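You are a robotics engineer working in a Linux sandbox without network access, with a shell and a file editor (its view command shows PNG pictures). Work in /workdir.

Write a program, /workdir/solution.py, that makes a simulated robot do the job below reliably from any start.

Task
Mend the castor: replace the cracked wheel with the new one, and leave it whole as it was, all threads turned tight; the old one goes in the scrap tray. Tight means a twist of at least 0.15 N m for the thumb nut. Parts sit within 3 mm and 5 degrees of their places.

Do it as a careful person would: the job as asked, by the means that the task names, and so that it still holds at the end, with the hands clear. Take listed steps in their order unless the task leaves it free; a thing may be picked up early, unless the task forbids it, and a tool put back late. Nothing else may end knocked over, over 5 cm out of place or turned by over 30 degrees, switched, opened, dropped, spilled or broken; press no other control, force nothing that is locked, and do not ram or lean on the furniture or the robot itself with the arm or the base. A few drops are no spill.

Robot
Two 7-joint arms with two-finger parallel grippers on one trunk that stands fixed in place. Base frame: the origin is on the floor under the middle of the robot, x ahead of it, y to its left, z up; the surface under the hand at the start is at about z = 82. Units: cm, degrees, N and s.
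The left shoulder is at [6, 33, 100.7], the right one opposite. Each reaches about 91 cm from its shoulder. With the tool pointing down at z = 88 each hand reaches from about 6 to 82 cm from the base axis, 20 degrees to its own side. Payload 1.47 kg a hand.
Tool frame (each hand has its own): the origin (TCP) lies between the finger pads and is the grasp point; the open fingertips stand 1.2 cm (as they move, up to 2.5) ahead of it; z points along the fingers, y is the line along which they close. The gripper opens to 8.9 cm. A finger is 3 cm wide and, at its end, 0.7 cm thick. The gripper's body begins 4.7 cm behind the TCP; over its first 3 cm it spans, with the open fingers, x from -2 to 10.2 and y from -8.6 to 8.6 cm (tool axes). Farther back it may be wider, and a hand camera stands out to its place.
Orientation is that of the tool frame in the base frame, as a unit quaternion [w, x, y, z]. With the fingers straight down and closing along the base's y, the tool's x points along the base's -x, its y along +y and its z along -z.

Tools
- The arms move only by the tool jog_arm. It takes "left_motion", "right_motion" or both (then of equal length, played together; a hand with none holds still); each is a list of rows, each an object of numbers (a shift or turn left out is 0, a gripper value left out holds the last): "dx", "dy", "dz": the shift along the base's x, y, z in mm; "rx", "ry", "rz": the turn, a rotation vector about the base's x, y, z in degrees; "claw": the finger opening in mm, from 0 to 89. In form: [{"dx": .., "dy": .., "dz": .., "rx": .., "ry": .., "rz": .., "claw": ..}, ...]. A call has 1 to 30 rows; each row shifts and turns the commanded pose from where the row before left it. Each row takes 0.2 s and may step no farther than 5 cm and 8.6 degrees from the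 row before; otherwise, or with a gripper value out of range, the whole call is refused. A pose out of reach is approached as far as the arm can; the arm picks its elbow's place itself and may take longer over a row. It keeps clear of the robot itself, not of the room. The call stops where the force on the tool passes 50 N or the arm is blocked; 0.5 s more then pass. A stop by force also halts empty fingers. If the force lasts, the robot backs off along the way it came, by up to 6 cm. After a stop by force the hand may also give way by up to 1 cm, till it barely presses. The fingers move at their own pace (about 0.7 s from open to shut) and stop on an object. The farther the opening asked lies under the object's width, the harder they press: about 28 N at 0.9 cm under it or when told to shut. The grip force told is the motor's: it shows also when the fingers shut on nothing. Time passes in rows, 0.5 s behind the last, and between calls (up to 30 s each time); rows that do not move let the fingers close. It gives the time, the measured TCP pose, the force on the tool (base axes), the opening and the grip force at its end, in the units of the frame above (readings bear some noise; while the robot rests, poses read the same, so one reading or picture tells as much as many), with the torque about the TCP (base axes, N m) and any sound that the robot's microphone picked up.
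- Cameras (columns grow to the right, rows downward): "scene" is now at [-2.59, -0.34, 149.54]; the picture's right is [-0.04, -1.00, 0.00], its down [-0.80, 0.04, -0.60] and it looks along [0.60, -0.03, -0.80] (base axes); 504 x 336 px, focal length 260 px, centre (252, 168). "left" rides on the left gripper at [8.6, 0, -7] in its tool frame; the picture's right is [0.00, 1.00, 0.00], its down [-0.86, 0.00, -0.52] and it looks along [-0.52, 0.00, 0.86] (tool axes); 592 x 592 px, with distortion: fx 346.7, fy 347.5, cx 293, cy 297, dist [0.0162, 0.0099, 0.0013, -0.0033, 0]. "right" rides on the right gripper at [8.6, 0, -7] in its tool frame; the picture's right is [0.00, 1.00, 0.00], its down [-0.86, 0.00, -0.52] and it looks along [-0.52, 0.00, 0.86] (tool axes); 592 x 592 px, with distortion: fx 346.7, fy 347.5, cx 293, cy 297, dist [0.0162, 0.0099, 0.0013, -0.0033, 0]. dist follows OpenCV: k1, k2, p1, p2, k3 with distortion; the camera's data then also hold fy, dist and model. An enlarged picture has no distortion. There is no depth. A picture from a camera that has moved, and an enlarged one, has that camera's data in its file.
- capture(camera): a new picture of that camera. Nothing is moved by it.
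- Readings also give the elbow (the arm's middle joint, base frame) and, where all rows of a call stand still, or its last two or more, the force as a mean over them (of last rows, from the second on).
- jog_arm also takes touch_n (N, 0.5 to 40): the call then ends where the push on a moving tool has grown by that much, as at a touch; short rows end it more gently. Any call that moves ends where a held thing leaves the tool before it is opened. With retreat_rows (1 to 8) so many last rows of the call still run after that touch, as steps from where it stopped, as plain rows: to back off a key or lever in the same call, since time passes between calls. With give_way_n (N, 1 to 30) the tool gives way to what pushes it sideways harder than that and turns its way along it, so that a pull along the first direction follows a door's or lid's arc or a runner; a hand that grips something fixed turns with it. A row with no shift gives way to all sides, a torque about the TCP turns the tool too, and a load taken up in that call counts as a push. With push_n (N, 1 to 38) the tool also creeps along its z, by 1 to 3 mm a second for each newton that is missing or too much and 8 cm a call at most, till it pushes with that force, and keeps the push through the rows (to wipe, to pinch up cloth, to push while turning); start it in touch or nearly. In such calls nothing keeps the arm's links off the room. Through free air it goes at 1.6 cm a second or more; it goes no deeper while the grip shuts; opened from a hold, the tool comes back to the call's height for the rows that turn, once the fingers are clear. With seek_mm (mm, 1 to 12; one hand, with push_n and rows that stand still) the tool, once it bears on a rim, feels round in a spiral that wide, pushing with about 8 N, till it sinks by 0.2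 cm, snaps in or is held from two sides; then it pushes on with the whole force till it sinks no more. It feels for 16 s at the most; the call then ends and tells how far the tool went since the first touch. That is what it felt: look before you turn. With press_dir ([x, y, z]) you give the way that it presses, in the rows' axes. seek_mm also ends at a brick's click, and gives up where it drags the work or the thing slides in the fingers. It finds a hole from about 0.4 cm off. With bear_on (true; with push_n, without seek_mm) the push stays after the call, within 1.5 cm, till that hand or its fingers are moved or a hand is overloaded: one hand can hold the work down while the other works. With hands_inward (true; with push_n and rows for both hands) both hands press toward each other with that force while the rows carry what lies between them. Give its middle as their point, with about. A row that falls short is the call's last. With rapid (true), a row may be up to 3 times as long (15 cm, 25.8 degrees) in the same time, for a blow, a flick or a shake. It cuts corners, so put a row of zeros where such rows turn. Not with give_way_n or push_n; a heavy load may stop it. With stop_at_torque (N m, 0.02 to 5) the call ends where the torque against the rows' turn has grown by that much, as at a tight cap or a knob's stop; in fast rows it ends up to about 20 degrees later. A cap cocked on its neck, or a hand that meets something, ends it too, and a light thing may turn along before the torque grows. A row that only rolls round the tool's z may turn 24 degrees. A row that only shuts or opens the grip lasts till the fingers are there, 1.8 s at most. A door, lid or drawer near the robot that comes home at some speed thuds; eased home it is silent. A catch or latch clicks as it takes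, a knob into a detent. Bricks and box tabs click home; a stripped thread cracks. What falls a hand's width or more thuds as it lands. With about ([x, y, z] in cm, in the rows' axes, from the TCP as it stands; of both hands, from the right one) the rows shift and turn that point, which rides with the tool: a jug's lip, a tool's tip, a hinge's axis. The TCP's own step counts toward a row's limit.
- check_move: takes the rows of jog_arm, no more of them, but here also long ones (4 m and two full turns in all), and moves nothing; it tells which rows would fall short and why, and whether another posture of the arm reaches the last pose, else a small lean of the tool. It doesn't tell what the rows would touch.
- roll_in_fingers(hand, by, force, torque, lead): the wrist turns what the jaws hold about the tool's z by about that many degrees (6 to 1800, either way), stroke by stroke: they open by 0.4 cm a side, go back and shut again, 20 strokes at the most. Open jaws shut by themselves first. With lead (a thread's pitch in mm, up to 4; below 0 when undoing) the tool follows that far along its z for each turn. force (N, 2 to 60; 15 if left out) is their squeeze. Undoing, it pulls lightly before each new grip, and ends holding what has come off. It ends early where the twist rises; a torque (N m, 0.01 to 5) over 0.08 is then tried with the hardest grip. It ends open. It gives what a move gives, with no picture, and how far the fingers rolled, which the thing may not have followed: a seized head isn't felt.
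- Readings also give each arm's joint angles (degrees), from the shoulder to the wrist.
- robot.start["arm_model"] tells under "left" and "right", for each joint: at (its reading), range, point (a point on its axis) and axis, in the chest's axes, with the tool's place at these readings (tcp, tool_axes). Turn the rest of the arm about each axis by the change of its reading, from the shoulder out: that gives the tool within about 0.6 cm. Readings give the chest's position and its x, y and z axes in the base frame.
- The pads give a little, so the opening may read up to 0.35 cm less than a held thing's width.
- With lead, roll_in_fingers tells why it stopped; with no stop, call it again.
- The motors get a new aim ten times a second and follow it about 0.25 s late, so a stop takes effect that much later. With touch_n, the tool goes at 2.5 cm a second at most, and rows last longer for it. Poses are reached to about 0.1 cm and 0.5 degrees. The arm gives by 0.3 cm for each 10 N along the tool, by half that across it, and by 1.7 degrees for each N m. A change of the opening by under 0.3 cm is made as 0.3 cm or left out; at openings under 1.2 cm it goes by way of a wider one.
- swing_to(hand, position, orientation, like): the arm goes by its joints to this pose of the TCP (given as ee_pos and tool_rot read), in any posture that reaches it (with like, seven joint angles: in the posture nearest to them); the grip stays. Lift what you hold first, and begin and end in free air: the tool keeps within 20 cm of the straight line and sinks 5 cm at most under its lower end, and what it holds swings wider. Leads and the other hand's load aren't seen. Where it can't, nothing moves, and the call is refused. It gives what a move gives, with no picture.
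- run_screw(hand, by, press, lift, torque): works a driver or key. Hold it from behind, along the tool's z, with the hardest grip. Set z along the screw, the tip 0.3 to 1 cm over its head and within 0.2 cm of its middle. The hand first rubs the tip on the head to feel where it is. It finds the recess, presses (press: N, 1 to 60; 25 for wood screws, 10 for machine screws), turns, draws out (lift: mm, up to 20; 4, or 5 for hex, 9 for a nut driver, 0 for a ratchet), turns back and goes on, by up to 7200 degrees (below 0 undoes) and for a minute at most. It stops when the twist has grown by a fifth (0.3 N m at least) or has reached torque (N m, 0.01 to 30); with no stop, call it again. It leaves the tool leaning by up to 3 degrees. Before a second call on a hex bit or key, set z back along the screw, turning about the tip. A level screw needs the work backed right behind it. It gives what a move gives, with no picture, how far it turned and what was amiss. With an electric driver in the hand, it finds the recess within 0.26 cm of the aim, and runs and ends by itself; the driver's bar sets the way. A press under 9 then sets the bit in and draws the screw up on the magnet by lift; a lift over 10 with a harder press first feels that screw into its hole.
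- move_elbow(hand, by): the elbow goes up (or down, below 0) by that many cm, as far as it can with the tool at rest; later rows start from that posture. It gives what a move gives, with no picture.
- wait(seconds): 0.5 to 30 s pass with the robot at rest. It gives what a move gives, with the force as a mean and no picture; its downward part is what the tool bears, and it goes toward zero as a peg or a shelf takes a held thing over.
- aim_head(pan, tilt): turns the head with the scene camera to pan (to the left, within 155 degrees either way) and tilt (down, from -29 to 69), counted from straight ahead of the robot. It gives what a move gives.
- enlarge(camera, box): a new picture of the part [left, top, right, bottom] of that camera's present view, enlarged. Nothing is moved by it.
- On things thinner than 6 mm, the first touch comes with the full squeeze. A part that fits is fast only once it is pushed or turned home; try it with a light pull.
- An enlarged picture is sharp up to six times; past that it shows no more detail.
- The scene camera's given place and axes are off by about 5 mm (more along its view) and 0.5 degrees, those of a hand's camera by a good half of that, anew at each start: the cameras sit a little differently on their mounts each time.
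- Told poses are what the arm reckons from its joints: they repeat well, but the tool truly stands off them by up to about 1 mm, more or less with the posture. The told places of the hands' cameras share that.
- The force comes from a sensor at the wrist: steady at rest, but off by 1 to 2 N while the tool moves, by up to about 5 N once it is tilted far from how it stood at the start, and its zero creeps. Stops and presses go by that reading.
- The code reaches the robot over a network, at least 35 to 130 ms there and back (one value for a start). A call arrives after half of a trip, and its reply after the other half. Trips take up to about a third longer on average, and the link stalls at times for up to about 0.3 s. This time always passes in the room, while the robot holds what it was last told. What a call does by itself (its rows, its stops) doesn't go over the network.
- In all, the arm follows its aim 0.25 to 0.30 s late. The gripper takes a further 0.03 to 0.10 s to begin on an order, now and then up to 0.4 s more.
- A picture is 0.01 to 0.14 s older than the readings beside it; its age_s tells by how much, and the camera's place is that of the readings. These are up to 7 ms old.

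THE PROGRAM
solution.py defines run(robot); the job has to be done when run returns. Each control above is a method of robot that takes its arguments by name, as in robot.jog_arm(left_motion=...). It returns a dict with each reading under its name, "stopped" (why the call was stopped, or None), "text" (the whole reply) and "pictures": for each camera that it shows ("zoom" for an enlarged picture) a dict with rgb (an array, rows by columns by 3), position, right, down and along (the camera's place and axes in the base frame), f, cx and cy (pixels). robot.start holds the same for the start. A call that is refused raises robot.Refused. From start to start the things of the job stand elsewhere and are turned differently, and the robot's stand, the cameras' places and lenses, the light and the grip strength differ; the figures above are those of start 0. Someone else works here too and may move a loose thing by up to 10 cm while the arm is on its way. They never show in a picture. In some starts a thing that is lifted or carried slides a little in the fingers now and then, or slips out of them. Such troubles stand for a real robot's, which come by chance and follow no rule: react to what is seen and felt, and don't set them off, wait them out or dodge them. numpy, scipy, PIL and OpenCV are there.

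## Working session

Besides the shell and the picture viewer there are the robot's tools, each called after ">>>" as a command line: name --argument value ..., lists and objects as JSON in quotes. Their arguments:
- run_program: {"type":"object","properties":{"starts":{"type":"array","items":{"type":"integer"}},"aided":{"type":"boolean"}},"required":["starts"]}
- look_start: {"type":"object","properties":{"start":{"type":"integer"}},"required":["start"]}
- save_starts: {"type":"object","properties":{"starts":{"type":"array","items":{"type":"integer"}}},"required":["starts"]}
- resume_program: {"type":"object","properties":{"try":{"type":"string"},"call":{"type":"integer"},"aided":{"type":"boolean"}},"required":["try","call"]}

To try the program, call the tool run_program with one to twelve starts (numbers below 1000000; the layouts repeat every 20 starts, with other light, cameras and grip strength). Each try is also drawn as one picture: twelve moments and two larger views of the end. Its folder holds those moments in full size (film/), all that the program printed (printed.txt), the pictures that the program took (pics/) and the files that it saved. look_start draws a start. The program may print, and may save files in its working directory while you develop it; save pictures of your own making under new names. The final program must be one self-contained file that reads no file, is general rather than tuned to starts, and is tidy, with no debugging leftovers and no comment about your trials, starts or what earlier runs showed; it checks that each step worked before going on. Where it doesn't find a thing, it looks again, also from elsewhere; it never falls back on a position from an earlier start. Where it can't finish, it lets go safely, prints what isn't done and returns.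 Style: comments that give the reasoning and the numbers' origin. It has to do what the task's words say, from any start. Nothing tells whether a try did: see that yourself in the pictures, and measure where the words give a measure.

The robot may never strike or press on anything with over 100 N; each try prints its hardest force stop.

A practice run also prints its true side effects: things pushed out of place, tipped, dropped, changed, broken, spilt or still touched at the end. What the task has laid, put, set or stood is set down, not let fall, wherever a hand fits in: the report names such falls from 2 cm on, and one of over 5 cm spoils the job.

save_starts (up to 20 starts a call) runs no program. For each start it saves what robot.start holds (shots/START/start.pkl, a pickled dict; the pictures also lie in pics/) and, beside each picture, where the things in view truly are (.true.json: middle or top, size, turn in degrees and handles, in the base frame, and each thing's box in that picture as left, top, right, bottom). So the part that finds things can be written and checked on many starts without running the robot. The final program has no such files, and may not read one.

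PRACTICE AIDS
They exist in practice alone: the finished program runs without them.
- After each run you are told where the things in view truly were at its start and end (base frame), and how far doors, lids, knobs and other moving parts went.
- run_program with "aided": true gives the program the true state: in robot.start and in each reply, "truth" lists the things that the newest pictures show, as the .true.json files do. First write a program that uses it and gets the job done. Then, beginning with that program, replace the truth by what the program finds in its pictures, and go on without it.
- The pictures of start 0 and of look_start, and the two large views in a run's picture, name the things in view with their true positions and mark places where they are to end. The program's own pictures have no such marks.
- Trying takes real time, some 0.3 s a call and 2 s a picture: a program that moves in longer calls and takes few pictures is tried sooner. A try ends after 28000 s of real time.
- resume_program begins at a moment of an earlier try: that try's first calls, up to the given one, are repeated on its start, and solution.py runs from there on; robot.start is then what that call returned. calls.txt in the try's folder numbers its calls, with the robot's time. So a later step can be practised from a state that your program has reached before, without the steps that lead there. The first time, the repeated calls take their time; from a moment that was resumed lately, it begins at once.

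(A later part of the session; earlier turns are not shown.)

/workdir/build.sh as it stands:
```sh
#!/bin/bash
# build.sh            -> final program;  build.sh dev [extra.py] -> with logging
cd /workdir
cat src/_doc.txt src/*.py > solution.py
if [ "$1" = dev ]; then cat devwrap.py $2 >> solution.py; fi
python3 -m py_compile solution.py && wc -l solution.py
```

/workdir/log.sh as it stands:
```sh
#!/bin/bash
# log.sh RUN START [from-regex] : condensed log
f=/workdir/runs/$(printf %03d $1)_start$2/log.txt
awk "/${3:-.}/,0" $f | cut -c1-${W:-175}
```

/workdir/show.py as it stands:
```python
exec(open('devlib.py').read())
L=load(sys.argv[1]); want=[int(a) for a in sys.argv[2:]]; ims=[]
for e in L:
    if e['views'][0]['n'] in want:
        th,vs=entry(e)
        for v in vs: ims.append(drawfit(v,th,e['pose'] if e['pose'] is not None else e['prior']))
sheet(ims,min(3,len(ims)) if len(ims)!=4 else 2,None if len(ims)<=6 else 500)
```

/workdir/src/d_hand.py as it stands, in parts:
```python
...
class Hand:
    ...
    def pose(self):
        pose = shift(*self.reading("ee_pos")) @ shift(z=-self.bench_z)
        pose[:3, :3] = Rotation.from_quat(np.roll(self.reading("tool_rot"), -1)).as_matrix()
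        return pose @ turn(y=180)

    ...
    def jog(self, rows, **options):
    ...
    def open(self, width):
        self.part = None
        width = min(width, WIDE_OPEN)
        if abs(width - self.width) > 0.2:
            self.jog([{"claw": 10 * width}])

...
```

>>> run_program --starts '[18,2,3,4,5,6]' --aided true

```text
start 18: the program ran to its end; ended at 905 s after 276 calls; force stops 0; side effects: none; picture: runs/019_start18/film.png
truly, at the start (base frame, cm): wheel middle [57.7, -13.6, 83.1], turned 106.0 degrees; black cover plate middle [55.0, 1.2, 87.3], turned -45.0 degrees; thumb nut middle [53.7, 0.0, 88.5], turned -45.0 degrees; cracked wheel middle [53.7, 0.0, 85.8], turned -45.0 degrees; scrap top [41.0, 12.7, 82.4], turned -45.0 degrees; castor housing middle [54.4, 0.7, 85.4], turned -45.0 degrees; scrap tray middle [41.0, 12.7, 83.2], turned -45.0 degrees; sharpener crank middle [53.3, 35.8, 93.2], turned to 0.0 degrees (shut 0.0, open 360.0); pen pot middle [61.5, 13.4, 86.9], turned 135.0 degrees; sponge middle [72.8, 2.1, 83.6]
truly, at the end (base frame, cm): wheel middle [53.6, -0.1, 85.8], turned 99.0 degrees; black cover plate middle [54.9, 1.2, 87.3], turned -46.0 degrees; thumb nut middle [53.7, 0.0, 88.5], turned 9.0 degrees; cracked wheel middle [41.1, 12.7, 83.5], turned -45.0 degrees; scrap top [41.0, 12.7, 82.4], turned -45.0 degrees; sharpener crank middle [53.3, 35.8, 93.2], turned to 0.0 degrees (shut 0.0, open 360.0); scrap tray middle [41.0, 12.7, 83.2], turned -45.0 degrees
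truly, parts that move: sharpener crank turns from 0 (shut) to 360 (open) degrees: 0 at the start, 0 to 0 on the way, 0 at the end; silver binder clip arm turns from 0 (shut) to 30 (open) degrees: -0 at the start, -0 to -0 on the way, -0 at the end; black binder clip arm turns from 0 (shut) to 30 (open) degrees: -0 at the start, -0 to -0 on the way, -0 at the end
Trying again: the left hand fell short (out of reach). | Trying again: the thumb nut sits askew in the fingers. | Trying again: the thumb nut is not between the fingers. DONE 6 
END robot time 904.5 calls 276 pics 73 cpu 107

start 2: the program ran to its end; ended at 660 s after 185 calls; force stops 0; side effects: none; picture: runs/019_start2/film.png
truly, at the start (base frame, cm): wheel middle [46.6, -28.0, 83.1], turned -57.0 degrees; black cover plate middle [44.8, -13.0, 87.3], turned -90.0 degrees; thumb nut middle [43.0, -13.0, 88.5], turned -90.0 degrees; cracked wheel middle [43.0, -13.0, 85.8], turned -90.0 degrees; scrap top [43.0, 5.0, 82.4], turned -90.0 degrees; scrap tray middle [43.0, 5.0, 83.2], turned -90.0 degrees; sharpener crank middle [68.0, 12.6, 93.2], turned to 0.0 degrees (shut 0.0, open 360.0); castor housing middle [44.0, -13.0, 85.4], turned -90.0 degrees; pen pot middle [58.0, -9.0, 86.9], turned 90.0 degrees; sponge middle [58.0, -25.0, 83.6]
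truly, at the end (base frame, cm): wheel middle [42.9, -13.2, 85.8], turned -58.0 degrees; black cover plate middle [44.6, -13.1, 87.3], turned -88.0 degrees; thumb nut middle [42.8, -13.2, 88.5], turned -172.0 degrees; cracked wheel middle [43.1, 5.0, 83.5], turned -89.0 degrees; scrap top [43.0, 5.0, 82.4], turned -90.0 degrees; black binder clip arm middle [57.1, -44.7, 83.4], turned to -0.0 degrees (shut 0.0, open 30.0); black binder clip middle [56.4, -45.0, 82.7], turned 110.0 degrees; silver binder clip arm middle [58.9, -37.3, 83.4], turned to -0.0 degrees (shut 0.0, open 30.0); castor housing middle [43.8, -13.2, 85.4], turned -89.0 degrees; silver binder clip middle [59.0, -38.2, 82.7], turned -170.0 degrees
truly, parts that move: sharpener crank turns from 0 (shut) to 360 (open) degrees: 0 at the start, 0 to 0 on the way, 0 at the end; black binder clip arm turns from 0 (shut) to 30 (open) degrees: -0 at the start, -0 to -0 on the way, -0 at the end; silver binder clip arm turns from 0 (shut) to 30 (open) degrees: -0 at the start, -0 to -0 on the way, -0 at the end
Trying again: the new wheel has moved. DONE 6 
END robot time 660.4 calls 185 pics 45 cpu 26

start 3: the program ran to its end; ended at 886 s after 279 calls; force stops 0; side effects: none; picture: runs/019_start3/film.png
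truly, at the start (base frame, cm): wheel middle [42.1, -21.3, 83.1], turned -107.0 degrees; black cover plate middle [49.8, -8.0, 87.3], turned -90.0 degrees; thumb nut middle [48.0, -8.0, 88.5], turned -90.0 degrees; cracked wheel middle [48.0, -8.0, 85.8], turned -90.0 degrees; scrap top [48.0, 10.0, 82.4], turned -90.0 degrees; scrap tray middle [48.0, 10.0, 83.2], turned -90.0 degrees; castor housing middle [49.0, -8.0, 85.4], turned -90.0 degrees; sponge middle [63.0, -20.0, 83.6]; silver binder clip arm middle [63.9, -32.3, 83.4], turned to -0.0 degrees (shut 0.0, open 30.0); black binder clip arm middle [62.1, -39.7, 83.4], turned to -0.0 degrees (shut 0.0, open 30.0); silver binder clip middle [64.0, -33.1, 82.7], turned -170.0 degrees; black binder clip middle [61.3, -40.0, 82.7], turned 110.0 degrees; pen pot middle [63.0, -4.0, 86.9], turned 90.0 degrees; sharpener crank middle [73.0, 17.6, 93.2], turned to 0.0 degrees (shut 0.0, open 360.0)
truly, at the end (base frame, cm): wheel middle [47.8, -8.1, 85.8], turned -28.0 degrees; black cover plate middle [49.6, -8.1, 87.3], turned -90.0 degrees; thumb nut middle [47.9, -8.1, 88.5], turned -9.0 degrees; cracked wheel middle [47.9, 10.0, 83.5], turned -83.0 degrees; scrap top [48.0, 10.0, 82.4], turned -90.0 degrees
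truly, parts that move: silver binder clip arm turns from 0 (shut) to 30 (open) degrees: -0 at the start, -0 to -0 on the way, -0 at the end; black binder clip arm turns from 0 (shut) to 30 (open) degrees: -0 at the start, -0 to -0 on the way, -0 at the end; sharpener crank turns from 0 (shut) to 360 (open) degrees: 0 at the start, 0 to 0 on the way, 0 at the end
Trying again: the right hand fell short (stopped in row 3 (right hand) | Trying again: the right hand fell short (stopped in row 3 (right hand) | Trying again: the new wheel is not between the fingers. | Trying again: the cover plate is not between the fingers. DONE 6 
END robot time 885.5 calls 279 pics 66 cpu 57

start 4: the program ran to its end; ended at 675 s after 210 calls; force stops 0; side effects: none; picture: runs/019_start4/film.png
truly, at the start (base frame, cm): wheel middle [57.9, -14.7, 83.1], turned 29.0 degrees; black cover plate middle [54.7, -3.0, 87.3], turned -90.0 degrees; thumb nut middle [53.0, -3.0, 88.5], turned -90.0 degrees; cracked wheel middle [53.0, -3.0, 85.8], turned -90.0 degrees; scrap top [53.0, 15.0, 82.4], turned -90.0 degrees; scrap tray middle [53.0, 15.0, 83.2], turned -90.0 degrees; castor housing middle [54.0, -3.0, 85.4], turned -90.0 degrees; pen pot middle [68.0, 1.0, 86.9], turned 90.0 degrees
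truly, at the end (base frame, cm): wheel middle [52.9, -3.2, 85.8], turned 28.0 degrees; black cover plate middle [54.6, -3.1, 87.3], turned -89.0 degrees; thumb nut middle [52.9, -3.2, 88.5], turned -102.0 degrees; cracked wheel middle [53.0, 15.0, 83.5], turned -89.0 degrees; scrap top [53.0, 15.0, 82.4], turned -90.0 degrees
truly, parts that move: silver binder clip arm turns from 0 (shut) to 30 (open) degrees: -0 at the start, -0 to -0 on the way, -0 at the end; black binder clip arm turns from 0 (shut) to 30 (open) degrees: -0 at the start, -0 to -0 on the way, -0 at the end; sharpener crank turns from 0 (shut) to 360 (open) degrees: 0 at the start, 0 to 0 on the way, 0 at the end
Trying again: the cover plate is not between the fingers. | Trying again: the thumb nut has moved. DONE 6 
END robot time 674.5 calls 210 pics 53 cpu 48

start 5: the program ran to its end; ended at 636 s after 188 calls; force stops 0; side effects: none; picture: runs/019_start5/film.png
truly, at the start (base frame, cm): wheel middle [37.7, -17.3, 83.1], turned -180.0 degrees; black cover plate middle [39.7, -3.0, 87.3], turned -90.0 degrees; thumb nut middle [38.0, -3.0, 88.5], turned -90.0 degrees; cracked wheel middle [38.0, -3.0, 85.8], turned -90.0 degrees; scrap top [38.0, 15.0, 82.4], turned -90.0 degrees; scrap tray middle [38.0, 15.0, 83.2], turned -90.0 degrees; sharpener crank middle [63.0, 22.6, 93.2], turned to 0.0 degrees (shut 0.0, open 360.0); pen pot middle [53.0, 1.0, 86.9], turned 90.0 degrees; castor housing middle [39.0, -3.0, 85.4], turned -90.0 degrees; sponge middle [53.0, -15.0, 83.6]; silver binder clip arm middle [53.9, -27.3, 83.4], turned to -0.0 degrees (shut 0.0, open 30.0); silver binder clip middle [54.0, -28.2, 82.7], turned -170.0 degrees; black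 binder clip arm middle [52.1, -34.8, 83.4], turned to -0.0 degrees (shut 0.0, open 30.0); black binder clip middle [51.3, -35.1, 82.7], turned 110.0 degrees
truly, at the end (base frame, cm): wheel middle [37.8, -3.1, 85.8], turned -178.0 degrees; black cover plate middle [39.6, -3.2, 87.3], turned -89.0 degrees; thumb nut middle [37.8, -3.2, 88.5], turned 64.0 degrees; cracked wheel middle [37.9, 14.9, 83.5], turned -90.0 degrees; scrap top [38.0, 15.0, 82.4], turned -90.0 degrees; black binder clip arm middle [52.1, -34.8, 83.4], turned to -0.0 degrees (shut 0.0, open 30.0); black binder clip middle [51.3, -35.1, 82.7], turned 110.0 degrees; scrap tray middle [38.0, 15.0, 83.2], turned -90.0 degrees; masking tape middle [55.0, -45.0, 83.2], turned 90.0 degrees; silver binder clip arm middle [53.9, -27.3, 83.4], turned to -0.0 degrees (shut 0.0, open 30.0); silver binder clip middle [54.0, -28.2, 82.7], turned -170.0 degrees
truly, parts that move: sharpener crank turns from 0 (shut) to 360 (open) degrees: 0 at the start, 0 to 0 on the way, 0 at the end; silver binder clip arm turns from 0 (shut) to 30 (open) degrees: -0 at the start, -0 to -0 on the way, -0 at the end; black binder clip arm turns from 0 (shut) to 30 (open) degrees: -0 at the start, -0 to -0 on the way, -0 at the end
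 DONE 6 
END robot time 636.0 calls 188 pics 43 cpu 28

start 6: the program ran to its end; ended at 640 s after 193 calls; force stops 0; side effects: none; picture: runs/019_start6/film.png
truly, at the start (base frame, cm): wheel middle [46.0, -22.5, 83.1], turned 34.0 degrees; black cover plate middle [44.7, -3.0, 87.3], turned -90.0 degrees; thumb nut middle [43.0, -3.0, 88.5], turned -90.0 degrees; cracked wheel middle [43.0, -3.0, 85.8], turned -90.0 degrees; scrap top [43.0, 15.0, 82.4], turned -90.0 degrees; silver binder clip arm middle [58.9, -27.3, 83.4], turned to -0.0 degrees (shut 0.0, open 30.0); black binder clip arm middle [57.1, -34.7, 83.4], turned to -0.0 degrees (shut 0.0, open 30.0); sponge middle [58.0, -15.0, 83.6]; silver binder clip middle [59.0, -28.2, 82.7], turned -170.0 degrees; black binder clip middle [56.3, -35.0, 82.7], turned 110.0 degrees; castor housing middle [44.0, -3.0, 85.4], turned -90.0 degrees; scrap tray middle [43.0, 15.0, 83.2], turned -90.0 degrees; masking tape middle [60.0, -45.0, 83.2], turned 90.0 degrees; white marking chalk middle [67.8, -25.1, 82.3], turned 115.0 degrees; pen pot middle [58.0, 1.0, 86.9], turned 90.0 degrees; sharpener crank middle [68.0, 22.6, 93.2], turned to 0.0 degrees (shut 0.0, open 360.0)
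truly, at the end (base frame, cm): wheel middle [43.0, -3.1, 85.8], turned 33.0 degrees; black cover plate middle [44.7, -3.0, 87.3], turned -89.0 degrees; thumb nut middle [42.9, -3.1, 88.5], turned 72.0 degrees; cracked wheel middle [43.0, 15.0, 83.5], turned -85.0 degrees; scrap top [43.0, 15.0, 82.4], turned -90.0 degrees; scrap tray middle [43.0, 15.0, 83.2], turned -90.0 degrees; black binder clip arm middle [57.1, -34.7, 83.4], turned to -0.0 degrees (shut 0.0, open 30.0); black binder clip middle [56.3, -35.0, 82.7], turned 110.0 degrees; masking tape middle [60.0, -45.0, 83.2], turned 90.0 degrees
truly, parts that move: silver binder clip arm turns from 0 (shut) to 30 (open) degrees: -0 at the start, -0 to -0 on the way, -0 at the end; black binder clip arm turns from 0 (shut) to 30 (open) degrees: -0 at the start, -0 to -0 on the way, -0 at the end; sharpener crank turns from 0 (shut) to 360 (open) degrees: 0 at the start, 0 to 0 on the way, 0 at the end
Trying again: the new wheel has moved. DONE 6 
END robot time 640.4 calls 193 pics 49 cpu 29
```

```bash
cd /workdir && grep -n -B14 -A6 "Trying again" runs/019_start18/log.txt | cut -c1-185
```

```text
117-  CAL left bench 81.969 [ 0.25 -0.23  0.17] [-0.05 -0.19 -0.17] [53.75, -0.02, 0.0] h45.0 t0.0 ([54.4, 0.7, 85.4], -45.0)
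118-  #88 t351 jog_ l n1  [53.73, 0.17, 96.96] h0.0 t0.2 j7 -153.6 w6.68 g0.0 F[-0.3, -0.5, -0.4]  
119-  #89 t353 jog_ l n7  [54.89, 1.22, 96.96] h45.3 t0.3 j7 -112.4 w6.68 g0.1 F[-0.7, -0.7, -0.4]  
120-  #90 t355 jog_ l n8 {'touch_n': 6} [54.89, 1.15, 93.25] h45.2 t0.3 j7 -113.1 w6.68 g0.0 F[-0.4, -0.6, -0.1]  
121-  find castor [level] v[91] n25: [53.75, 0.0, 0.0] h45.0 t0.0 s0.96 0.1s ERR [0.06, 0.01, 0.0] dyaw -0.0 truetilt 0
122-  find cover plate [stud] v[91] n20: [54.98, 1.24, 5.33] h44.8 t0.7 s0.83 0.1s ERR [-0.02, 0.04, 0.03] dyaw -0.2 truetilt 0
123-  #92 t360 jog_ l n16 {'touch_n': 4} [55.02, 1.27, 89.24] h44.7 t0.6 j7 -114.9 w6.68 g0.0 F[0.0, -0.8, 0.0]  
124-  GRIP 0.0 [54.93, 1.22, 7.31] h45.1 t0.0 6.7 True
125-> grip ['cover plate']
126-  #93 t361 jog_ l n1  [55.02, 1.28, 89.34] h44.7 t0.6 j7 -114.9 w5.0 g28.6 F[-0.4, -0.5, -0.1]  
127-  held [-0.07  0.   -1.94]
128-  #94 t362 jog_ l n6 {'touch_n': 6} [54.96, 1.29, 91.81] h44.7 t0.6 j7 -113.9 w5.0 g28.2 F[-0.2, -0.5, -0.7]  
129-> carry []
130-  #95 t366 jog_ l n15  [48.64, -10.73, 85.92] h44.7 t0.5 j7 -102.0 w5.0 g28.0 F[1.3, 0.7, 5.8]  
131:Trying again: the left hand fell short (out of reach).
132-> let_go []
133-> carry []
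134-  #96 t369 jog_ l n13  [37.02, -0.37, 85.63] h45.2 t0.5 j7 -93.2 w3.6 g0.1 F[-0.5, -0.6, -0.4] stopped in row 13 (left hand): the held thing left the tool; the commanded pose is now
135-  #97 t371 jog_ l n8  [37.12, -0.38, 97.03] h45.1 t0.5 j7 -86.7 w3.6 g0.0 F[-0.3, -0.8, -0.3]  
136-> locate ['cover plate']
137-  #98 t373 jog_ l n6  [53.72, -0.01, 96.9] h45.1 t0.3 j7 -111.2 w3.6 g0.1 F[-0.1, -0.9, -0.1]  
--
265-  #181 t554 jog_ l n17 {'touch_n': 6} [47.73, -9.29, 88.81] h47.4 t0.1 j7 -87.4 w4.48 g0.0 F[-0.1, -0.2, -0.4]  
266-  find thumb nut [level] v[182] n80: [47.72, -9.15, 0.75] h-2.4 t0.0 s1.00 0.1s ERR [0.02, 0.05, 0.05] dyaw 0.0 truetilt 0
267-  #183 t558 jog_ l n17 {'touch_n': 4} [47.7, -9.19, 84.7] h47.9 t0.5 j7 -86.9 w4.48 g0.1 F[0.0, -0.5, -0.5]  
268-  GRIP 0.09 [47.72, -9.24, 2.74] h47.6 t0.0 4.5 True
269-> grip ['thumb nut']
270-  #184 t559 jog_ l n1  [47.7, -9.18, 84.7] h47.9 t0.6 j7 -87.3 w2.67 g27.5 F[0.1, -0.6, -0.1]  
271-  held [ 0.04  0.   -1.98]
272-> slide_on ['thumb nut']
273-> carry []
274-  #185 t562 jog_ l n12  [53.71, -0.05, 92.72] h44.9 t0.3 j7 -100.6 w2.67 g27.5 F[-0.1, -0.6, -0.9]  
275-> measure_held []
276-  find thumb nut [hand] v[186] n169: [53.73, 0.02, 8.67] h-5.4 t39.1 s0.56 0.1s ERR [0.03, 0.12, -0.13] dyaw 0.0 truetilt 1
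277-  HELD [ 0.06  0.03 -2.08] [  0.1 -38.9   0. ] -50.2
278-  find castor [level] v[186] n25: [53.75, -0.01, 0.0] h44.9 t0.0 s0.99 0.2s ERR [0.06, -0.0, 0.0] dyaw -0.1 truetilt 0
279:Trying again: the thumb nut sits askew in the fingers.
280-> let_go []
281-> carry []
282-  #187 t565 jog_ l n11  [43.49, -4.1, 86.65] h44.9 t0.3 j7 -90.3 w2.67 g28.2 F[0.1, -0.1, -0.7]  
283-> set_down []
284-  #188 t566 jog_ l n1 {'touch_n': 4} [43.67, -4.08, 86.64] h44.9 t0.3 j7 -91.0 w2.67 g27.6 F[-0.1, -0.4, -1.3]  
285-  #189 t571 jog_ l n22 {'touch_n': 3} [43.64, -4.09, 84.72] h44.9 t0.2 j7 -90.4 w2.67 g28.1 F[0.0, -0.3, 0.0] stopped in row 22 (left hand): the force on the tool changed by as much
--
302-> pick ['thumb nut']
303-> approach ['thumb nut']
304-  #207 t619 jog_ l n1  [43.63, -4.05, 96.96] h0.5 t0.3 j7 -133.7 w4.48 g0.2 F[-0.1, -0.2, -0.8]  
305-  #208 t621 jog_ l n7  [43.72, -4.05, 96.98] h45.3 t0.3 j7 -89.6 w4.48 g0.1 F[-0.2, -0.2, -0.4]  
306-  #209 t625 jog_ l n17 {'touch_n': 6} [43.78, -4.04, 88.64] h45.4 t0.2 j7 -88.8 w4.48 g0.0 F[0.1, -0.5, -0.6]  
307-  find thumb nut [level] v[210] n80: [43.77, -3.98, 0.62] h4.1 t0.0 s0.99 0.1s ERR [0.07, 0.12, -0.08] dyaw 0.0 truetilt 0
308-  #211 t630 jog_ l n17 {'touch_n': 4} [43.73, -3.94, 84.56] h44.4 t0.3 j7 -90.3 w4.48 g0.0 F[0.0, -0.2, -0.6]  
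309-  GRIP 0.0 [43.73, -4.04, 2.61] h45.5 t0.0 4.5 True
310-> grip ['thumb nut']
311-  #212 t631 jog_ l n1  [43.73, -3.94, 84.58] h44.4 t0.2 j7 -90.3 w2.67 g27.8 F[-0.3, -0.1, -0.3]  
312-  held [ 0.01  0.   -1.97]
313-> slide_on ['thumb nut']
314-> carry []
315-  #213 t632 jog_ l n12  [47.52, -2.46, 88.81] h44.4 t0.3 j7 -94.5 w1.4 g0.1 F[0.2, -0.2, -0.6] stopped in row 6 (left hand): the held thing left the tool; the commanded pose is now 
316:Trying again: the thumb nut is not between the fingers.
317-> let_go []
318-  #214 t634 jog_ l n6  [47.61, -2.47, 97.03] h44.4 t0.2 j7 -94.6 w1.4 g0.1 F[-0.3, -0.2, -0.7]  
319-> locate ['thumb nut']
320-  #215 t636 jog_ l n3  [53.74, -0.02, 96.87] h44.7 t0.2 j7 -100.3 w1.4 g0.1 F[-0.2, -0.5, -0.8]  
321-  #216 t637 jog_ l n1  [53.74, 0.03, 96.89] h44.7 t0.1 j7 -100.2 w8.83 g0.2 F[-0.2, -0.7, -0.7]  
322-  find castor [level] v[217] n25: [53.77, -0.0, 0.0] h44.9 t0.0 s0.94 0.2s ERR [0.08, 0.0, 0.0] dyaw -0.1 truetilt 0
```

```bash
cd /workdir && grep -n -B12 -A3 "Trying again" runs/019_start3/log.txt | cut -c1-185
```

```text
79-> approach ['thumb nut']
80-  #58 t313 jog_ r n1  [47.92, -8.08, 97.02] h0.5 t0.2 j7 -148.6 w4.49 g0.1 F[-0.1, -0.4, -0.4]  
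81-  #59 t314 jog_ r n2  [47.98, -7.98, 96.92] h-9.4 t0.1 j7 -138.6 w4.49 g0.1 F[0.2, -0.4, -0.2]  
82-  #60 t316 jog_ r n4 {'touch_n': 6} [48.0, -8.08, 95.2] h-9.6 t0.5 j7 -137.9 w4.49 g0.0 F[-0.1, -0.5, -0.3]  
83-  find castor [level] v[61] n25: [48.01, -8.02, -0.0] h0.4 t0.0 s0.93 0.2s ERR [0.01, -0.01, -0.0] dyaw 0.4 truetilt 0
84-  find thumb nut [stud] v[61] n13: [48.01, -8.01, 7.21] h-0.2 t1.1 s1.00 0.1s ERR [0.01, -0.01, 0.01] dyaw 0.0 truetilt 0
85-  #62 t320 jog_ r n16 {'touch_n': 4} [47.96, -7.98, 91.26] h-10.1 t0.3 j7 -136.4 w4.49 g0.1 F[0.3, -0.5, 0.0]  
86-  GRIP 0.02 [47.98, -8.04, 9.2] h-9.5 t0.3 4.5 True
87-> grip ['thumb nut']
88-  #63 t321 jog_ r n1  [47.95, -7.95, 91.26] h-10.1 t0.7 j7 -136.0 w2.81 g27.3 F[0.1, 0.2, -0.2]  
89-  held [ 0.05  0.   -2.04]
90-  #64 t322 jog_ r n3 {'touch_n': 6} [47.98, -7.97, 91.23] h-10.2 t0.7 j7 -135.8 w2.77 g27.6 F[0.3, -0.5, 0.3] stopped in row 3 (right hand): the force on the tool changed by as much 
91:Trying again: the right hand fell short (stopped in row 3 (right hand): the force on the tool changed by as much as was asked; the commanded pose now lies on the row's line, as far a
92-> let_go []
93-  #65 t324 jog_ r n30 {'touch_n': 3} [47.97, -7.97, 91.23] h-10.2 t0.7 j7 -135.8 w2.77 g27.9 F[0.6, -0.5, 0.2] stopped in row 4 (right hand): the force on the tool changed by as much
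94-  #66 t324 jog_ r n1  [47.97, -7.97, 91.23] h-10.2 t0.7 j7 -135.8 w4.37 g0.0 F[0.3, -0.4, -0.3]  
--
120-  #81 t383 jog_ r n1  [47.95, -8.13, 97.01] h0.6 t0.2 j7 -148.5 w4.49 g0.1 F[0.2, -0.5, -0.4]  
121-  #82 t389 jog_ r n30  [47.95, -8.14, 96.97] h140.4 t0.3 j7 71.0 w4.49 g0.0 F[0.4, -0.4, -0.4]  
122-  #83 t391 jog_ r n4  [47.96, -8.15, 96.97] h110.8 t0.4 j7 100.6 w4.49 g0.1 F[0.3, -0.8, -0.5]  
123-  #84 t392 jog_ r n4 {'touch_n': 6} [47.91, -8.07, 95.22] h110.9 t0.4 j7 100.8 w4.49 g0.1 F[0.5, -0.7, -0.5]  
124-  find castor [level] v[85] n25: [47.91, -8.08, -0.0] h0.9 t0.0 s0.90 0.4s ERR [0.01, -0.07, -0.0] dyaw -0.1 truetilt 0
125-  find thumb nut [stud] v[85] n13: [47.9, -8.08, 7.22] h0.5 t0.6 s0.94 0.1s ERR [-0.0, 0.02, 0.02] dyaw 0.0 truetilt 0
126-  #86 t397 jog_ r n17 {'touch_n': 4} [47.94, -8.1, 91.21] h110.8 t1.3 j7 100.1 w4.49 g0.2 F[0.3, -0.5, -0.1]  
127-  GRIP 0.03 [47.92, -8.08, 9.2] h110.9 t0.5 4.5 True
128-> grip ['thumb nut']
129-  #87 t398 jog_ r n1  [47.96, -8.1, 91.24] h110.8 t1.3 j7 100.1 w2.81 g28.2 F[0.9, -0.4, 0.3]  
130-  held [-0.02  0.   -1.98]
131-  #88 t399 jog_ r n3 {'touch_n': 6} [47.96, -8.1, 91.24] h110.8 t1.3 j7 100.1 w2.81 g28.1 F[0.5, -0.3, -0.4] stopped in row 3 (right hand): the force on the tool changed by as much 
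132:Trying again: the right hand fell short (stopped in row 3 (right hand): the force on the tool changed by as much as was asked; the commanded pose now lies on the row's line, as far 
133-> let_go []
134-  #89 t400 jog_ r n30 {'touch_n': 3} [47.97, -8.09, 91.24] h110.8 t1.3 j7 100.1 w2.81 g28.3 F[0.4, -0.4, -0.3] stopped in row 4 (right hand): the force on the tool changed by as muc
135-  #90 t401 jog_ r n1  [47.97, -8.09, 91.23] h110.8 t1.3 j7 100.1 w4.41 g0.1 F[0.2, -0.6, -0.3]  
--
242-  #154 t513 jog_ r n1  [42.18, -20.95, 97.02] h1.3 t0.5 j7 -167.7 w7.37 g0.2 F[0.1, -0.2, -0.7]  
243-  #155 t514 jog_ r n1  [42.16, -21.38, 96.95] h3.1 t0.1 j7 -170.2 w7.37 g0.1 F[0.3, -0.4, -0.7]  
244-  #156 t518 jog_ r n17 {'touch_n': 6} [42.11, -21.34, 88.5] h3.2 t0.1 j7 -168.7 w7.37 g0.0 F[0.0, -0.6, -0.5]  
245-  find new wheel [level] v[157] n76: [42.1, -21.33, 1.09] h4.2 t0.0 s0.94 0.1s ERR [0.0, -0.03, -0.01] dyaw 0.0 truetilt 0
246-  #158 t522 jog_ r n17 {'touch_n': 4} [42.1, -21.4, 84.45] h4.2 t0.0 j7 -168.4 w7.37 g0.0 F[0.3, -0.6, -0.7]  
247-  GRIP 0.0 [42.08, -21.35, 2.49] h3.0 t0.0 7.3 True
248-> grip ['new wheel']
249-  #159 t523 jog_ r n1  [42.1, -21.39, 84.49] h4.2 t0.1 j7 -168.4 w5.34 g27.5 F[0.4, -0.7, -0.6]  
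250-  held [ 0.01  0.   -1.35]
251-> slide_on ['new wheel']
252-> carry []
253-  #160 t527 jog_ r n15  [47.94, -8.08, 92.45] h0.8 t0.3 j7 -147.9 w4.25 g0.0 F[0.0, -0.7, -0.6] stopped in row 15 (right hand): the held thing left the tool; the commanded pose is n
254:Trying again: the new wheel is not between the fingers.
255-> let_go []
256-  #161 t529 jog_ r n4  [47.96, -8.08, 97.07] h0.7 t0.2 j7 -148.8 w4.25 g0.0 F[0.3, -0.5, -0.9]  
257-> locate ['new wheel']
--
328-  #209 t613 jog_ r n1  [36.87, 0.18, 97.08] h1.0 t0.5 j7 -135.5 w6.67 g0.1 F[0.3, -0.8, -1.0]  
329-  #210 t614 jog_ r n1  [36.89, 0.14, 96.96] h1.0 t0.4 j7 -135.6 w6.67 g0.0 F[0.0, -0.2, -0.9]  
330-  #211 t618 jog_ r n18 {'touch_n': 6} [36.87, 0.12, 88.53] h0.6 t0.3 j7 -132.1 w6.67 g0.0 F[0.1, -0.8, -0.5]  
331-  find cover plate [level] v[212] n49: [36.88, 0.18, 0.4] h0.8 t0.0 s1.00 0.1s ERR [-0.02, -0.02, 0.0] dyaw -0.2 truetilt 0
332-  #213 t622 jog_ r n17 {'touch_n': 4} [36.85, 0.18, 84.38] h1.0 t0.3 j7 -128.8 w6.67 g0.0 F[-0.2, -0.6, -0.6]  
333-  GRIP 0.0 [36.87, 0.13, 2.4] h0.8 t0.0 6.7 True
334-> grip ['cover plate']
335-  #214 t623 jog_ r n1  [36.86, 0.18, 84.41] h1.0 t0.3 j7 -128.7 w4.99 g27.8 F[-0.1, -0.8, -0.3]  
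336-  held [ 0.02  0.   -1.97]
337-> slide_on ['cover plate']
338-> carry []
339-  #215 t627 jog_ r n15  [49.71, -8.12, 92.39] h1.0 t0.3 j7 -147.7 w3.55 g0.0 F[0.0, -0.3, -0.8] stopped in row 15 (right hand): the held thing left the tool; the commanded pose is n
340:Trying again: the cover plate is not between the fingers.
341-> let_go []
342-  #216 t628 jog_ r n4  [49.7, -8.11, 97.0] h1.0 t0.4 j7 -148.8 w3.55 g0.0 F[0.3, -0.7, -0.6]  
343-> locate ['cover plate']
```

```bash
cd /workdir && sed -n '30,165p' runs/019_start3/log.txt | grep -E "roll|rolled|thumb nut \[|Trying|^> (uns|pick)|castor \[" | cut -c1-185; echo ------; sed -n '1,135p' runs/019_start18/log.txt | grep -E "CAL|^> (carry|set_down|pick)|GRIP|Done|thumb nut \[level|v\[4\]" | cut -c1-160; sed -n '137,160p' runs/019_start18/log.txt | grep find | cut -c1-180
```

```text
  find castor [level] v[30] n25: [48.05, -8.02, -0.0] h0.0 t0.0 s0.89 0.4s ERR [0.05, -0.02, -0.0] dyaw 0.0 truetilt 0
  find thumb nut [stud] v[30] n13: [48.05, -8.01, 6.46] h0.1 t1.2 s0.97 0.1s ERR [0.05, -0.01, -0.04] dyaw 0.0 truetilt 0
  #32 t143 roll r n0 {'by': -1080.0, 'torque': 0.6, 'lead': -1.25} [48.0, -7.99, 90.79] h1.0 t0.8 j7 -150.0 w4.21 g0.1 F[0.4, -0.6, 0.1]  
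       {'stopped': None, 'fingers rolled': -900.0, 'strokes': 6}
  find castor [level] v[36] n25: [48.04, -8.05, -0.0] h0.2 t0.0 s0.93 0.2s ERR [0.04, -0.05, -0.0] dyaw 0.2 truetilt 0
  find thumb nut [stud] v[36] n13: [48.04, -8.04, 6.77] h0.3 t1.1 s0.98 0.1s ERR [0.04, -0.04, -0.03] dyaw 0.0 truetilt 0
  find castor [level] v[40] n25: [48.04, -8.01, -0.0] h0.2 t0.0 s0.89 0.4s ERR [0.04, -0.01, -0.0] dyaw 0.2 truetilt 0
  find thumb nut [stud] v[40] n13: [48.05, -8.01, 6.77] h0.4 t0.9 s0.99 0.1s ERR [0.05, -0.01, -0.03] dyaw 0.0 truetilt 0
  #42 t231 roll r n0 {'by': -1080.0, 'torque': 0.6, 'lead': -1.25} [47.99, -7.97, 91.18] h1.0 t0.2 j7 -148.1 w4.1 g0.1 F[-0.1, -0.4, -0.1]  
       {'stopped': None, 'fingers rolled': -940.0, 'strokes': 6}
  find castor [level] v[46] n25: [48.04, -8.07, -0.0] h0.3 t0.0 s0.92 0.2s ERR [0.04, -0.06, -0.0] dyaw 0.3 truetilt 0
  find thumb nut [stud] v[46] n13: [48.04, -8.05, 7.09] h0.4 t1.0 s0.99 0.1s ERR [0.04, -0.05, -0.01] dyaw 0.0 truetilt 0
  find castor [level] v[51] n25: [47.99, -8.04, -0.0] h0.3 t0.0 s0.92 0.2s ERR [-0.01, -0.04, -0.0] dyaw 0.3 truetilt 0
  find thumb nut [stud] v[51] n13: [47.99, -8.04, 7.11] h0.9 t0.5 s0.99 0.1s ERR [-0.01, -0.04, 0.01] dyaw 0.0 truetilt 0
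  #53 t304 roll r n0 {'by': -696.7474948940866, 'torque': 0.6, 'lead': -1.25} [47.98, -7.99, 91.31] h-132.5 t0.8 j7 -15.5 w4.1 g0.0 F[0.1, -0.4, 0.0]  
       {'stopped': None, 'fingers rolled': -697.0, 'strokes': 5}
  find castor [level] v[57] n25: [47.98, -8.06, -0.0] h0.4 t0.0 s0.92 0.2s ERR [-0.02, -0.05, -0.0] dyaw 0.4 truetilt 0
  find thumb nut [stud] v[57] n13: [47.98, -8.05, 7.21] h0.5 t0.8 s0.99 0.1s ERR [-0.02, -0.05, 0.01] dyaw 0.0 truetilt 0
  find castor [level] v[61] n25: [48.01, -8.02, -0.0] h0.4 t0.0 s0.93 0.2s ERR [0.01, -0.01, -0.0] dyaw 0.4 truetilt 0
  find thumb nut [stud] v[61] n13: [48.01, -8.01, 7.21] h-0.2 t1.1 s1.00 0.1s ERR [0.01, -0.01, 0.01] dyaw 0.0 truetilt 0
Trying again: the right hand fell short (stopped in row 3 (right hand): the force on the tool changed by as much as was asked; the commanded pose now lies on the row's line, as far alon
  find castor [level] v[70] n25: [47.99, -8.06, -0.0] h0.6 t0.0 s0.93 0.2s ERR [0.09, -0.05, -0.0] dyaw -0.4 truetilt 0
  find thumb nut [stud] v[70] n13: [47.99, -8.05, 7.21] h0.7 t1.1 s0.99 0.1s ERR [0.09, -0.05, 0.01] dyaw 0.0 truetilt 0
> pick ['thumb nut']
> unscrew []
  find castor [level] v[74] n25: [47.94, -8.06, -0.0] h0.5 t0.0 s0.91 0.2s ERR [0.04, -0.05, -0.0] dyaw -0.5 truetilt 0
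  find thumb nut [stud] v[74] n13: [47.95, -8.06, 7.22] h0.2 t1.1 s0.96 0.1s ERR [0.05, -0.06, 0.02] dyaw 0.0 truetilt 0
  #76 t376 roll r n0 {'by': -385.712320366868, 'torque': 0.6, 'lead': -1.25} [47.95, -8.0, 91.36] h-45.3 t0.6 j7 -101.0 w4.17 g0.0 F[0.2, -0.9, -0.3]  
       {'stopped': None, 'fingers rolled': -386.0, 'strokes': 3}
  find castor [level] v[80] n25: [47.94, -8.08, -0.0] h0.9 t0.0 s0.92 0.2s ERR [0.04, -0.07, -0.0] dyaw -0.1 truetilt 0
  find thumb nut [stud] v[80] n13: [47.94, -8.07, 7.21] h0.9 t0.9 s0.99 0.1s ERR [0.04, 0.03, 0.01] dyaw 0.0 truetilt 0
  find castor [level] v[85] n25: [47.91, -8.08, -0.0] h0.9 t0.0 s0.90 0.4s ERR [0.01, -0.07, -0.0] dyaw -0.1 truetilt 0
  find thumb nut [stud] v[85] n13: [47.9, -8.08, 7.22] h0.5 t0.6 s0.94 0.1s ERR [-0.0, 0.02, 0.02] dyaw 0.0 truetilt 0
Trying again: the right hand fell short (stopped in row 3 (right hand): the force on the tool changed by as much as was asked; the commanded pose now lies on the row's line, as far alon
  find castor [level] v[95] n25: [47.92, -8.11, -0.0] h1.0 t0.0 s0.90 0.2s ERR [0.02, 0.01, -0.0] dyaw 0.0 truetilt 0
  find thumb nut [stud] v[95] n13: [47.92, -8.09, 7.25] h1.0 t1.2 s1.00 0.1s ERR [0.02, 0.01, 0.05] dyaw 0.0 truetilt 0
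> pick ['thumb nut']
> unscrew []
  find castor [level] v[99] n25: [47.91, -8.12, -0.0] h1.0 t0.0 s0.89 0.4s ERR [0.01, -0.01, -0.0] dyaw -0.0 truetilt 0
  find thumb nut [stud] v[99] n13: [47.92, -8.13, 7.16] h1.6 t1.5 s0.92 0.1s ERR [0.02, -0.03, -0.04] dyaw 0.0 truetilt 0
  #101 t432 roll r n0 {'by': -554.21299069279, 'torque': 0.6, 'lead': -1.25} [48.02, -8.1, 91.65] h11.7 t1.3 j7 -158.3 w2.81 g27.9 F[0.0, -0.6, -1.3] it has come off its thread and is s
       {'stopped': 'it has come off its thread and is still held', 'fingers rolled': -120.0, 'strokes': 2}
------
  find castor [level] v[4] n7117: [53.53, -0.07, -0.0] h44.4 t0.0 s0.70 7.3s 
  find scrap tray [level] v[4] n744: [40.9, 12.77, -0.0] h43.2 t0.0 s0.79 0.1s ERR [-0.1, 0.07, 0.05] dyaw -1.8 truetilt 0
  find new wheel [level] v[4] n225: [57.4, -13.68, 1.09] h-4.9 t0.0 s0.64 0.0s ERR [-0.3, -0.08, -0.01] dyaw 0.0 truetilt 0
  CAL right bench 81.969 [-0.02 -0.21 -0.09] [0.03 0.07 0.  ] [53.74, 0.02, 0.0] h45.0 t0.0 ([54.4, 0.7, 85.4], -45.0)
> pick ['thumb nut']
  GRIP 0.03 [53.76, 0.02, 8.45] h15.1 t0.4 4.5 True
  GRIP 0.01 [53.72, 0.02, 8.69] h75.2 t0.2 4.5 True
  GRIP 0.04 [53.69, -0.01, 9.05] h105.1 t0.6 4.5 True
> carry []
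> set_down []
  find thumb nut [level] v[67] n81: [43.58, -4.19, 0.75] h1.8 t0.0 s0.99 0.1s ERR [-0.02, 0.01, 0.05] dyaw 0.0 truetilt 0
Done: take the thumb nut off.
> pick ['cover plate']
  CAL left bench 81.969 [ 0.25 -0.23  0.17] [-0.05 -0.19 -0.17] [53.75, -0.02, 0.0] h45.0 t0.0 ([54.4, 0.7, 85.4], -45.0)
  GRIP 0.0 [54.93, 1.22, 7.31] h45.1 t0.0 6.7 True
> carry []
> carry []
  find castor [level] v[100] n25: [53.74, -0.03, 0.0] h45.0 t0.0 s0.94 0.2s ERR [0.05, -0.02, 0.0] dyaw -0.0 truetilt 0
  find cover plate [free] v[102, 104, 106] n24810: [38.17, -1.57, 0.31] h46.5 t0.8 s0.93 31.4s ERR [0.07, 0.03, -0.09] dyaw -0.5 truetilt 0
  find cover plate [free] v[108, 110, 112] n882: [38.16, -1.56, 0.33] h46.4 t0.5 s0.96 2.0s ERR [0.06, 0.04, -0.07] dyaw -0.6 truetilt 0
  find scrap tray [level] v[114] n25: [41.02, 12.77, -0.0] h44.9 t0.0 s1.00 0.1s ERR [0.02, 0.07, 0.05] dyaw -0.1 truetilt 0
  find castor [level] v[116] n25: [53.75, -0.03, -0.0] h44.9 t0.0 s0.97 0.1s ERR [0.06, -0.03, -0.0] dyaw -0.1 truetilt 0
  find cracked wheel [stud] v[116] n42: [53.74, -0.04, 3.76] h45.0 t0.8 s0.86 0.1s ERR [0.04, -0.04, -0.04] dyaw 0.0 truetilt 0
```

```bash
cd /workdir && python3 show.py 19_18 186 && python3 - <<'EOF'
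from PIL import Image
a=Image.open('/workdir/pics/a.png'); b=Image.open('/workdir/runs/019_start18/plan.png')
m=Image.new('RGB',(a.width,a.height+b.height)); m.paste(a,(0,0)); m.paste(b,(0,a.height)); m.save('/workdir/pics/b.png')
EOF
```

```text
(no output)
```

View /workdir/pics/b.png

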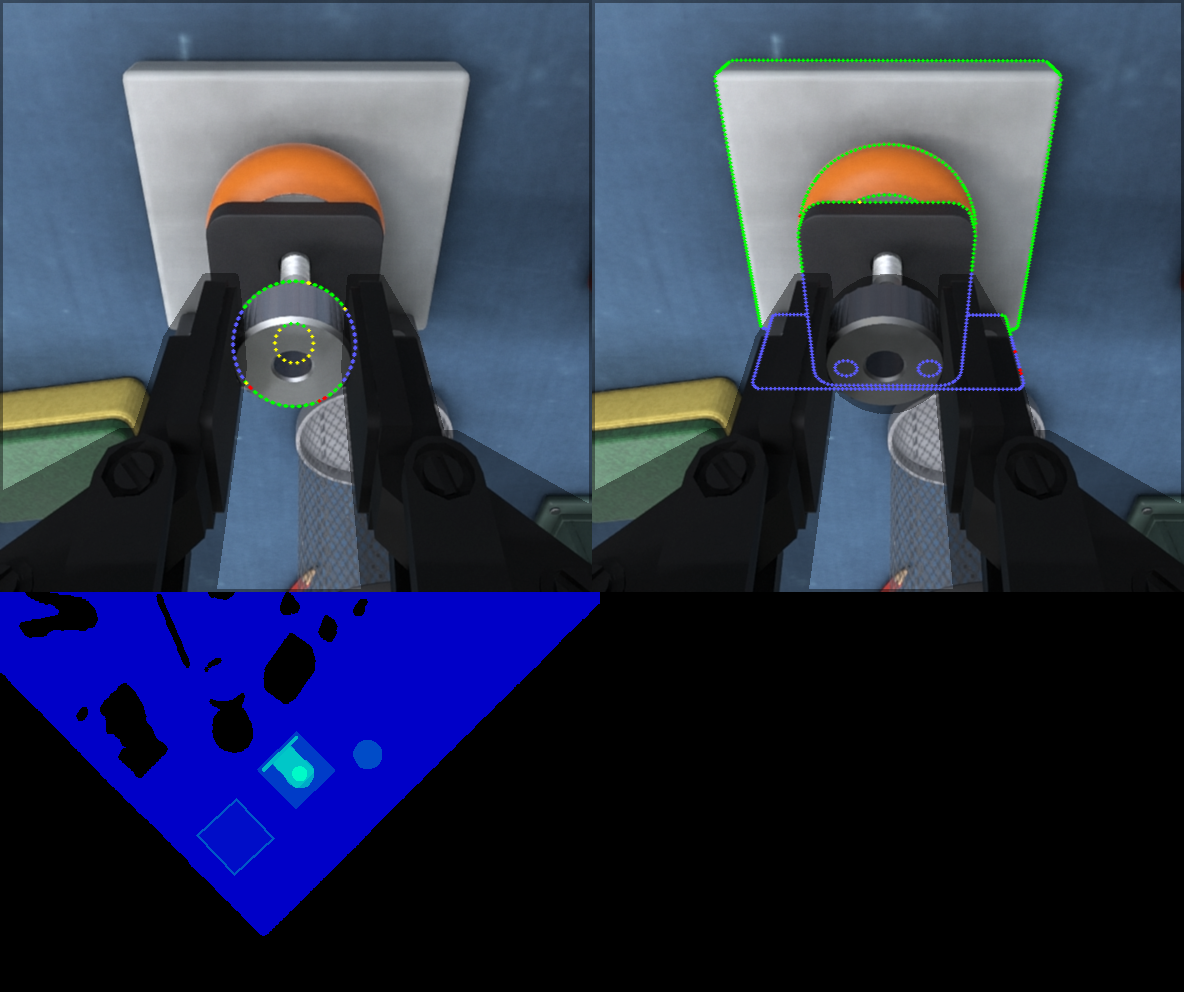

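```bash
cd /workdir && sed -n '60,66p' runs/019_start3/calls.txt | cut -c1-260; sed -n '94,97p' runs/019_start18/calls.txt | cut -c1-600; ls runs/019_start18 runs/019_start18/film
cat > x.py <<'EOF'
def _run(robot):
    h=Hand(robot,'right')
    for k in range(8):
        h.jog([{'rz':7.5}]*2, push_n=3, press_dir=[0,0,1])
        print(h.reply['right_ft_torque'])
        if h.pose[2,3]>10: break
    print(h.reply['text'])
EOF
./build.sh dev x.py
```

```text
60 315.8 s jog_arm
61 315.9 s enlarge
62 320.0 s jog_arm
63 321.0 s jog_arm
64 322.1 s jog_arm
65 323.5 s jog_arm
66 324.5 s jog_arm
94 362.4 s jog_arm
95 366.0 s jog_arm
96 369.1 s jog_arm
97 371.3 s jog_arm
runs/019_start18:
calls.txt
film
film.png
finds.pkl
log.txt
pics
plan.png
printed.txt
solution.py

runs/019_start18/film:
00_0s.png
01_22s.png
02_47s.png
03_83s.png
04_163s.png
05_280s.png
06_332s.png
07_416s.png
08_497s.png
09_643s.png
10_779s.png
11_905s.png
1342 solution.py
```

>>> resume_program --try "019_start3" --call 63 --aided true

```text
start 3: the program ran to its end; ended at 326 s after 7 calls; force stops 0; side effects: wh nut is still touched; picture: runs/020_start3/film.png
truly, at the start (base frame, cm): wheel middle [42.1, -21.3, 83.1], turned -107.0 degrees; black cover plate middle [49.8, -8.0, 87.3], turned -90.0 degrees; thumb nut middle [48.0, -8.0, 88.5], turned -90.0 degrees; cracked wheel middle [48.0, -8.0, 85.8], turned -90.0 degrees; scrap top [48.0, 10.0, 82.4], turned -90.0 degrees; scrap tray middle [48.0, 10.0, 83.2], turned -90.0 degrees; castor housing middle [49.0, -8.0, 85.4], turned -90.0 degrees; sponge middle [63.0, -20.0, 83.6]; silver binder clip arm middle [63.9, -32.3, 83.4], turned to -0.0 degrees (shut 0.0, open 30.0); black binder clip arm middle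 [62.1, -39.7, 83.4], turned to -0.0 degrees (shut 0.0, open 30.0); silver binder clip middle [64.0, -33.1, 82.7], turned -170.0 degrees; black binder clip middle [61.3, -40.0, 82.7], turned 110.0 degrees; pen pot middle [63.0, -4.0, 86.9], turned 90.0 degrees; sharpener crank middle [73.0, 17.6, 93.2], turned to 0.0 degrees (shut 0.0, open 360.0)
truly, at the end (base frame, cm): wheel middle [42.1, -21.3, 83.1], turned -107.0 degrees; black cover plate middle [49.7, -8.0, 87.3], turned -89.0 degrees; thumb nut middle [48.0, -7.9, 90.2], turned -71.0 degrees; cracked wheel middle [47.9, -8.0, 85.8], turned -89.0 degrees; scrap top [48.0, 10.0, 82.4], turned -90.0 degrees; castor housing middle [48.9, -8.0, 85.4], turned -89.0 degrees; pen pot middle [63.0, -4.0, 86.9], turned 90.0 degrees; scrap tray middle [48.0, 10.0, 83.2], turned -90.0 degrees; sponge middle [63.0, -20.0, 83.6]; silver binder clip arm middle [63.9, -32.3, 83.4], turned to -0.0 degrees (shut 0.0, open 30.0); white marking chalk middle [72.8, -30.1, 82.3], turned 115.0 degrees; sharpener crank middle [73.0, 17.6, 93.2], turned to 0.0 degrees (shut 0.0, open 360.0); red pencil middle [86.0, -10.0, 82.4], turned 158.0 degrees
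truly, parts that move: silver binder clip arm turns from 0 (shut) to 30 (open) degrees: -0 at the start, -0 to -0 on the way, -0 at the end; black binder clip arm turns from 0 (shut) to 30 (open) degrees: -0 at the start, -0 to -0 on the way, -0 at the end; sharpener crank turns from 0 (shut) to 360 (open) degrees: 0 at the start, 0 to 0 on the way, 0 at the end
 DONE 0 
END robot time 326.3 calls 5 pics 0 cpu 0
```

```bash
cd /workdir && W=400 ./log.sh 20 3 | head -30
```

```text
  #1 t322 jog_ r n2 {'push_n': 3, 'press_dir': [0, 0, 1]} [48.01, -7.99, 91.47] h5.0 t0.6 j7 -151.2 w2.77 g28.0 F[-0.5, -0.3, -0.3]  
[0.08, 0.05, -0.01]
  #2 t323 jog_ r n2 {'push_n': 3, 'press_dir': [0, 0, 1]} [47.99, -7.98, 91.56] h19.8 t0.7 j7 -166.0 w2.77 g28.0 F[0.2, -0.7, -1.1]  
[0.1, 0.03, 0.0]
  #3 t324 jog_ r n2 {'push_n': 3, 'press_dir': [0, 0, 1]} [48.01, -7.92, 91.8] h34.9 t0.7 j7 -176.6 w2.77 g27.8 F[0.1, -0.5, -1.1]  
[0.07, 0.04, -0.01]
  #4 t325 jog_ r n2 {'push_n': 3, 'press_dir': [0, 0, 1]} [48.02, -7.94, 91.94] h49.8 t0.5 j7 -176.6 w2.77 g27.8 F[-0.2, -0.1, -1.1]  
[0.02, -0.02, 0.0]
  #5 t326 jog_ r n2 {'push_n': 3, 'press_dir': [0, 0, 1]} [48.02, -7.88, 92.19] h64.8 t0.6 j7 -176.5 w2.77 g28.2 F[-0.3, -0.1, -0.7]  
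[0.03, -0.02, -0.01]
time: 326.3
left_ee_pos: [25.96, 41.06, 111.91]
left_tool_rot: [0.0, 0.0, 1.0, 0.0]
left_ft_force: [-0.7, -0.5, -0.1]
left_ft_torque: [0.08, -0.08, 0.01]
left_grip_width: 8.89
left_grip_force: 0.1
left_joint angles: [43.3, -63.5, -26.8, 128.1, -25.5, 110.7, -158.9]
left_elbow: [-9.88, 51.3, 118.0]
right_ee_pos: [48.02, -7.88, 92.19]
right_tool_rot: [0.005, -0.536, 0.844, 0.0]
right_ft_force: [-0.3, -0.1, -0.7]
right_ft_torque: [0.03, -0.02, -0.01]
right_grip_width: 2.77
right_grip_force: 28.2
right_joint angles: [-42.8, 52.6, 94.0, 113.3, -54.1, 78.6, -176.5]
right_elbow: [26.5, -44.83, 118.81]
right joints allow a turn about the tool's z of: [360.0, 0.0]
chest position: [-0.0, 0.01, 100.71]
chest axes: [[1.0, 0.0, 0.0001], [0.0, 1.0, -0.0001], [-0.0001, 0.0001, 1.0]]
```

```bash
cd /workdir && cat > x.py <<'EOF'
def _run(robot):
    print({k:v for k,v in robot.start.items() if k not in('pictures','truth','text')})
    robot.aim_head(pan=0,tilt=50)
    r=robot.enlarge(camera='scene',box=[126,84,378,252])
    r=robot.wait(seconds=1); print({k:v for k,v in r.items() if k.startswith('left')})
EOF
./build.sh dev x.py
```

```text
1340 solution.py
```

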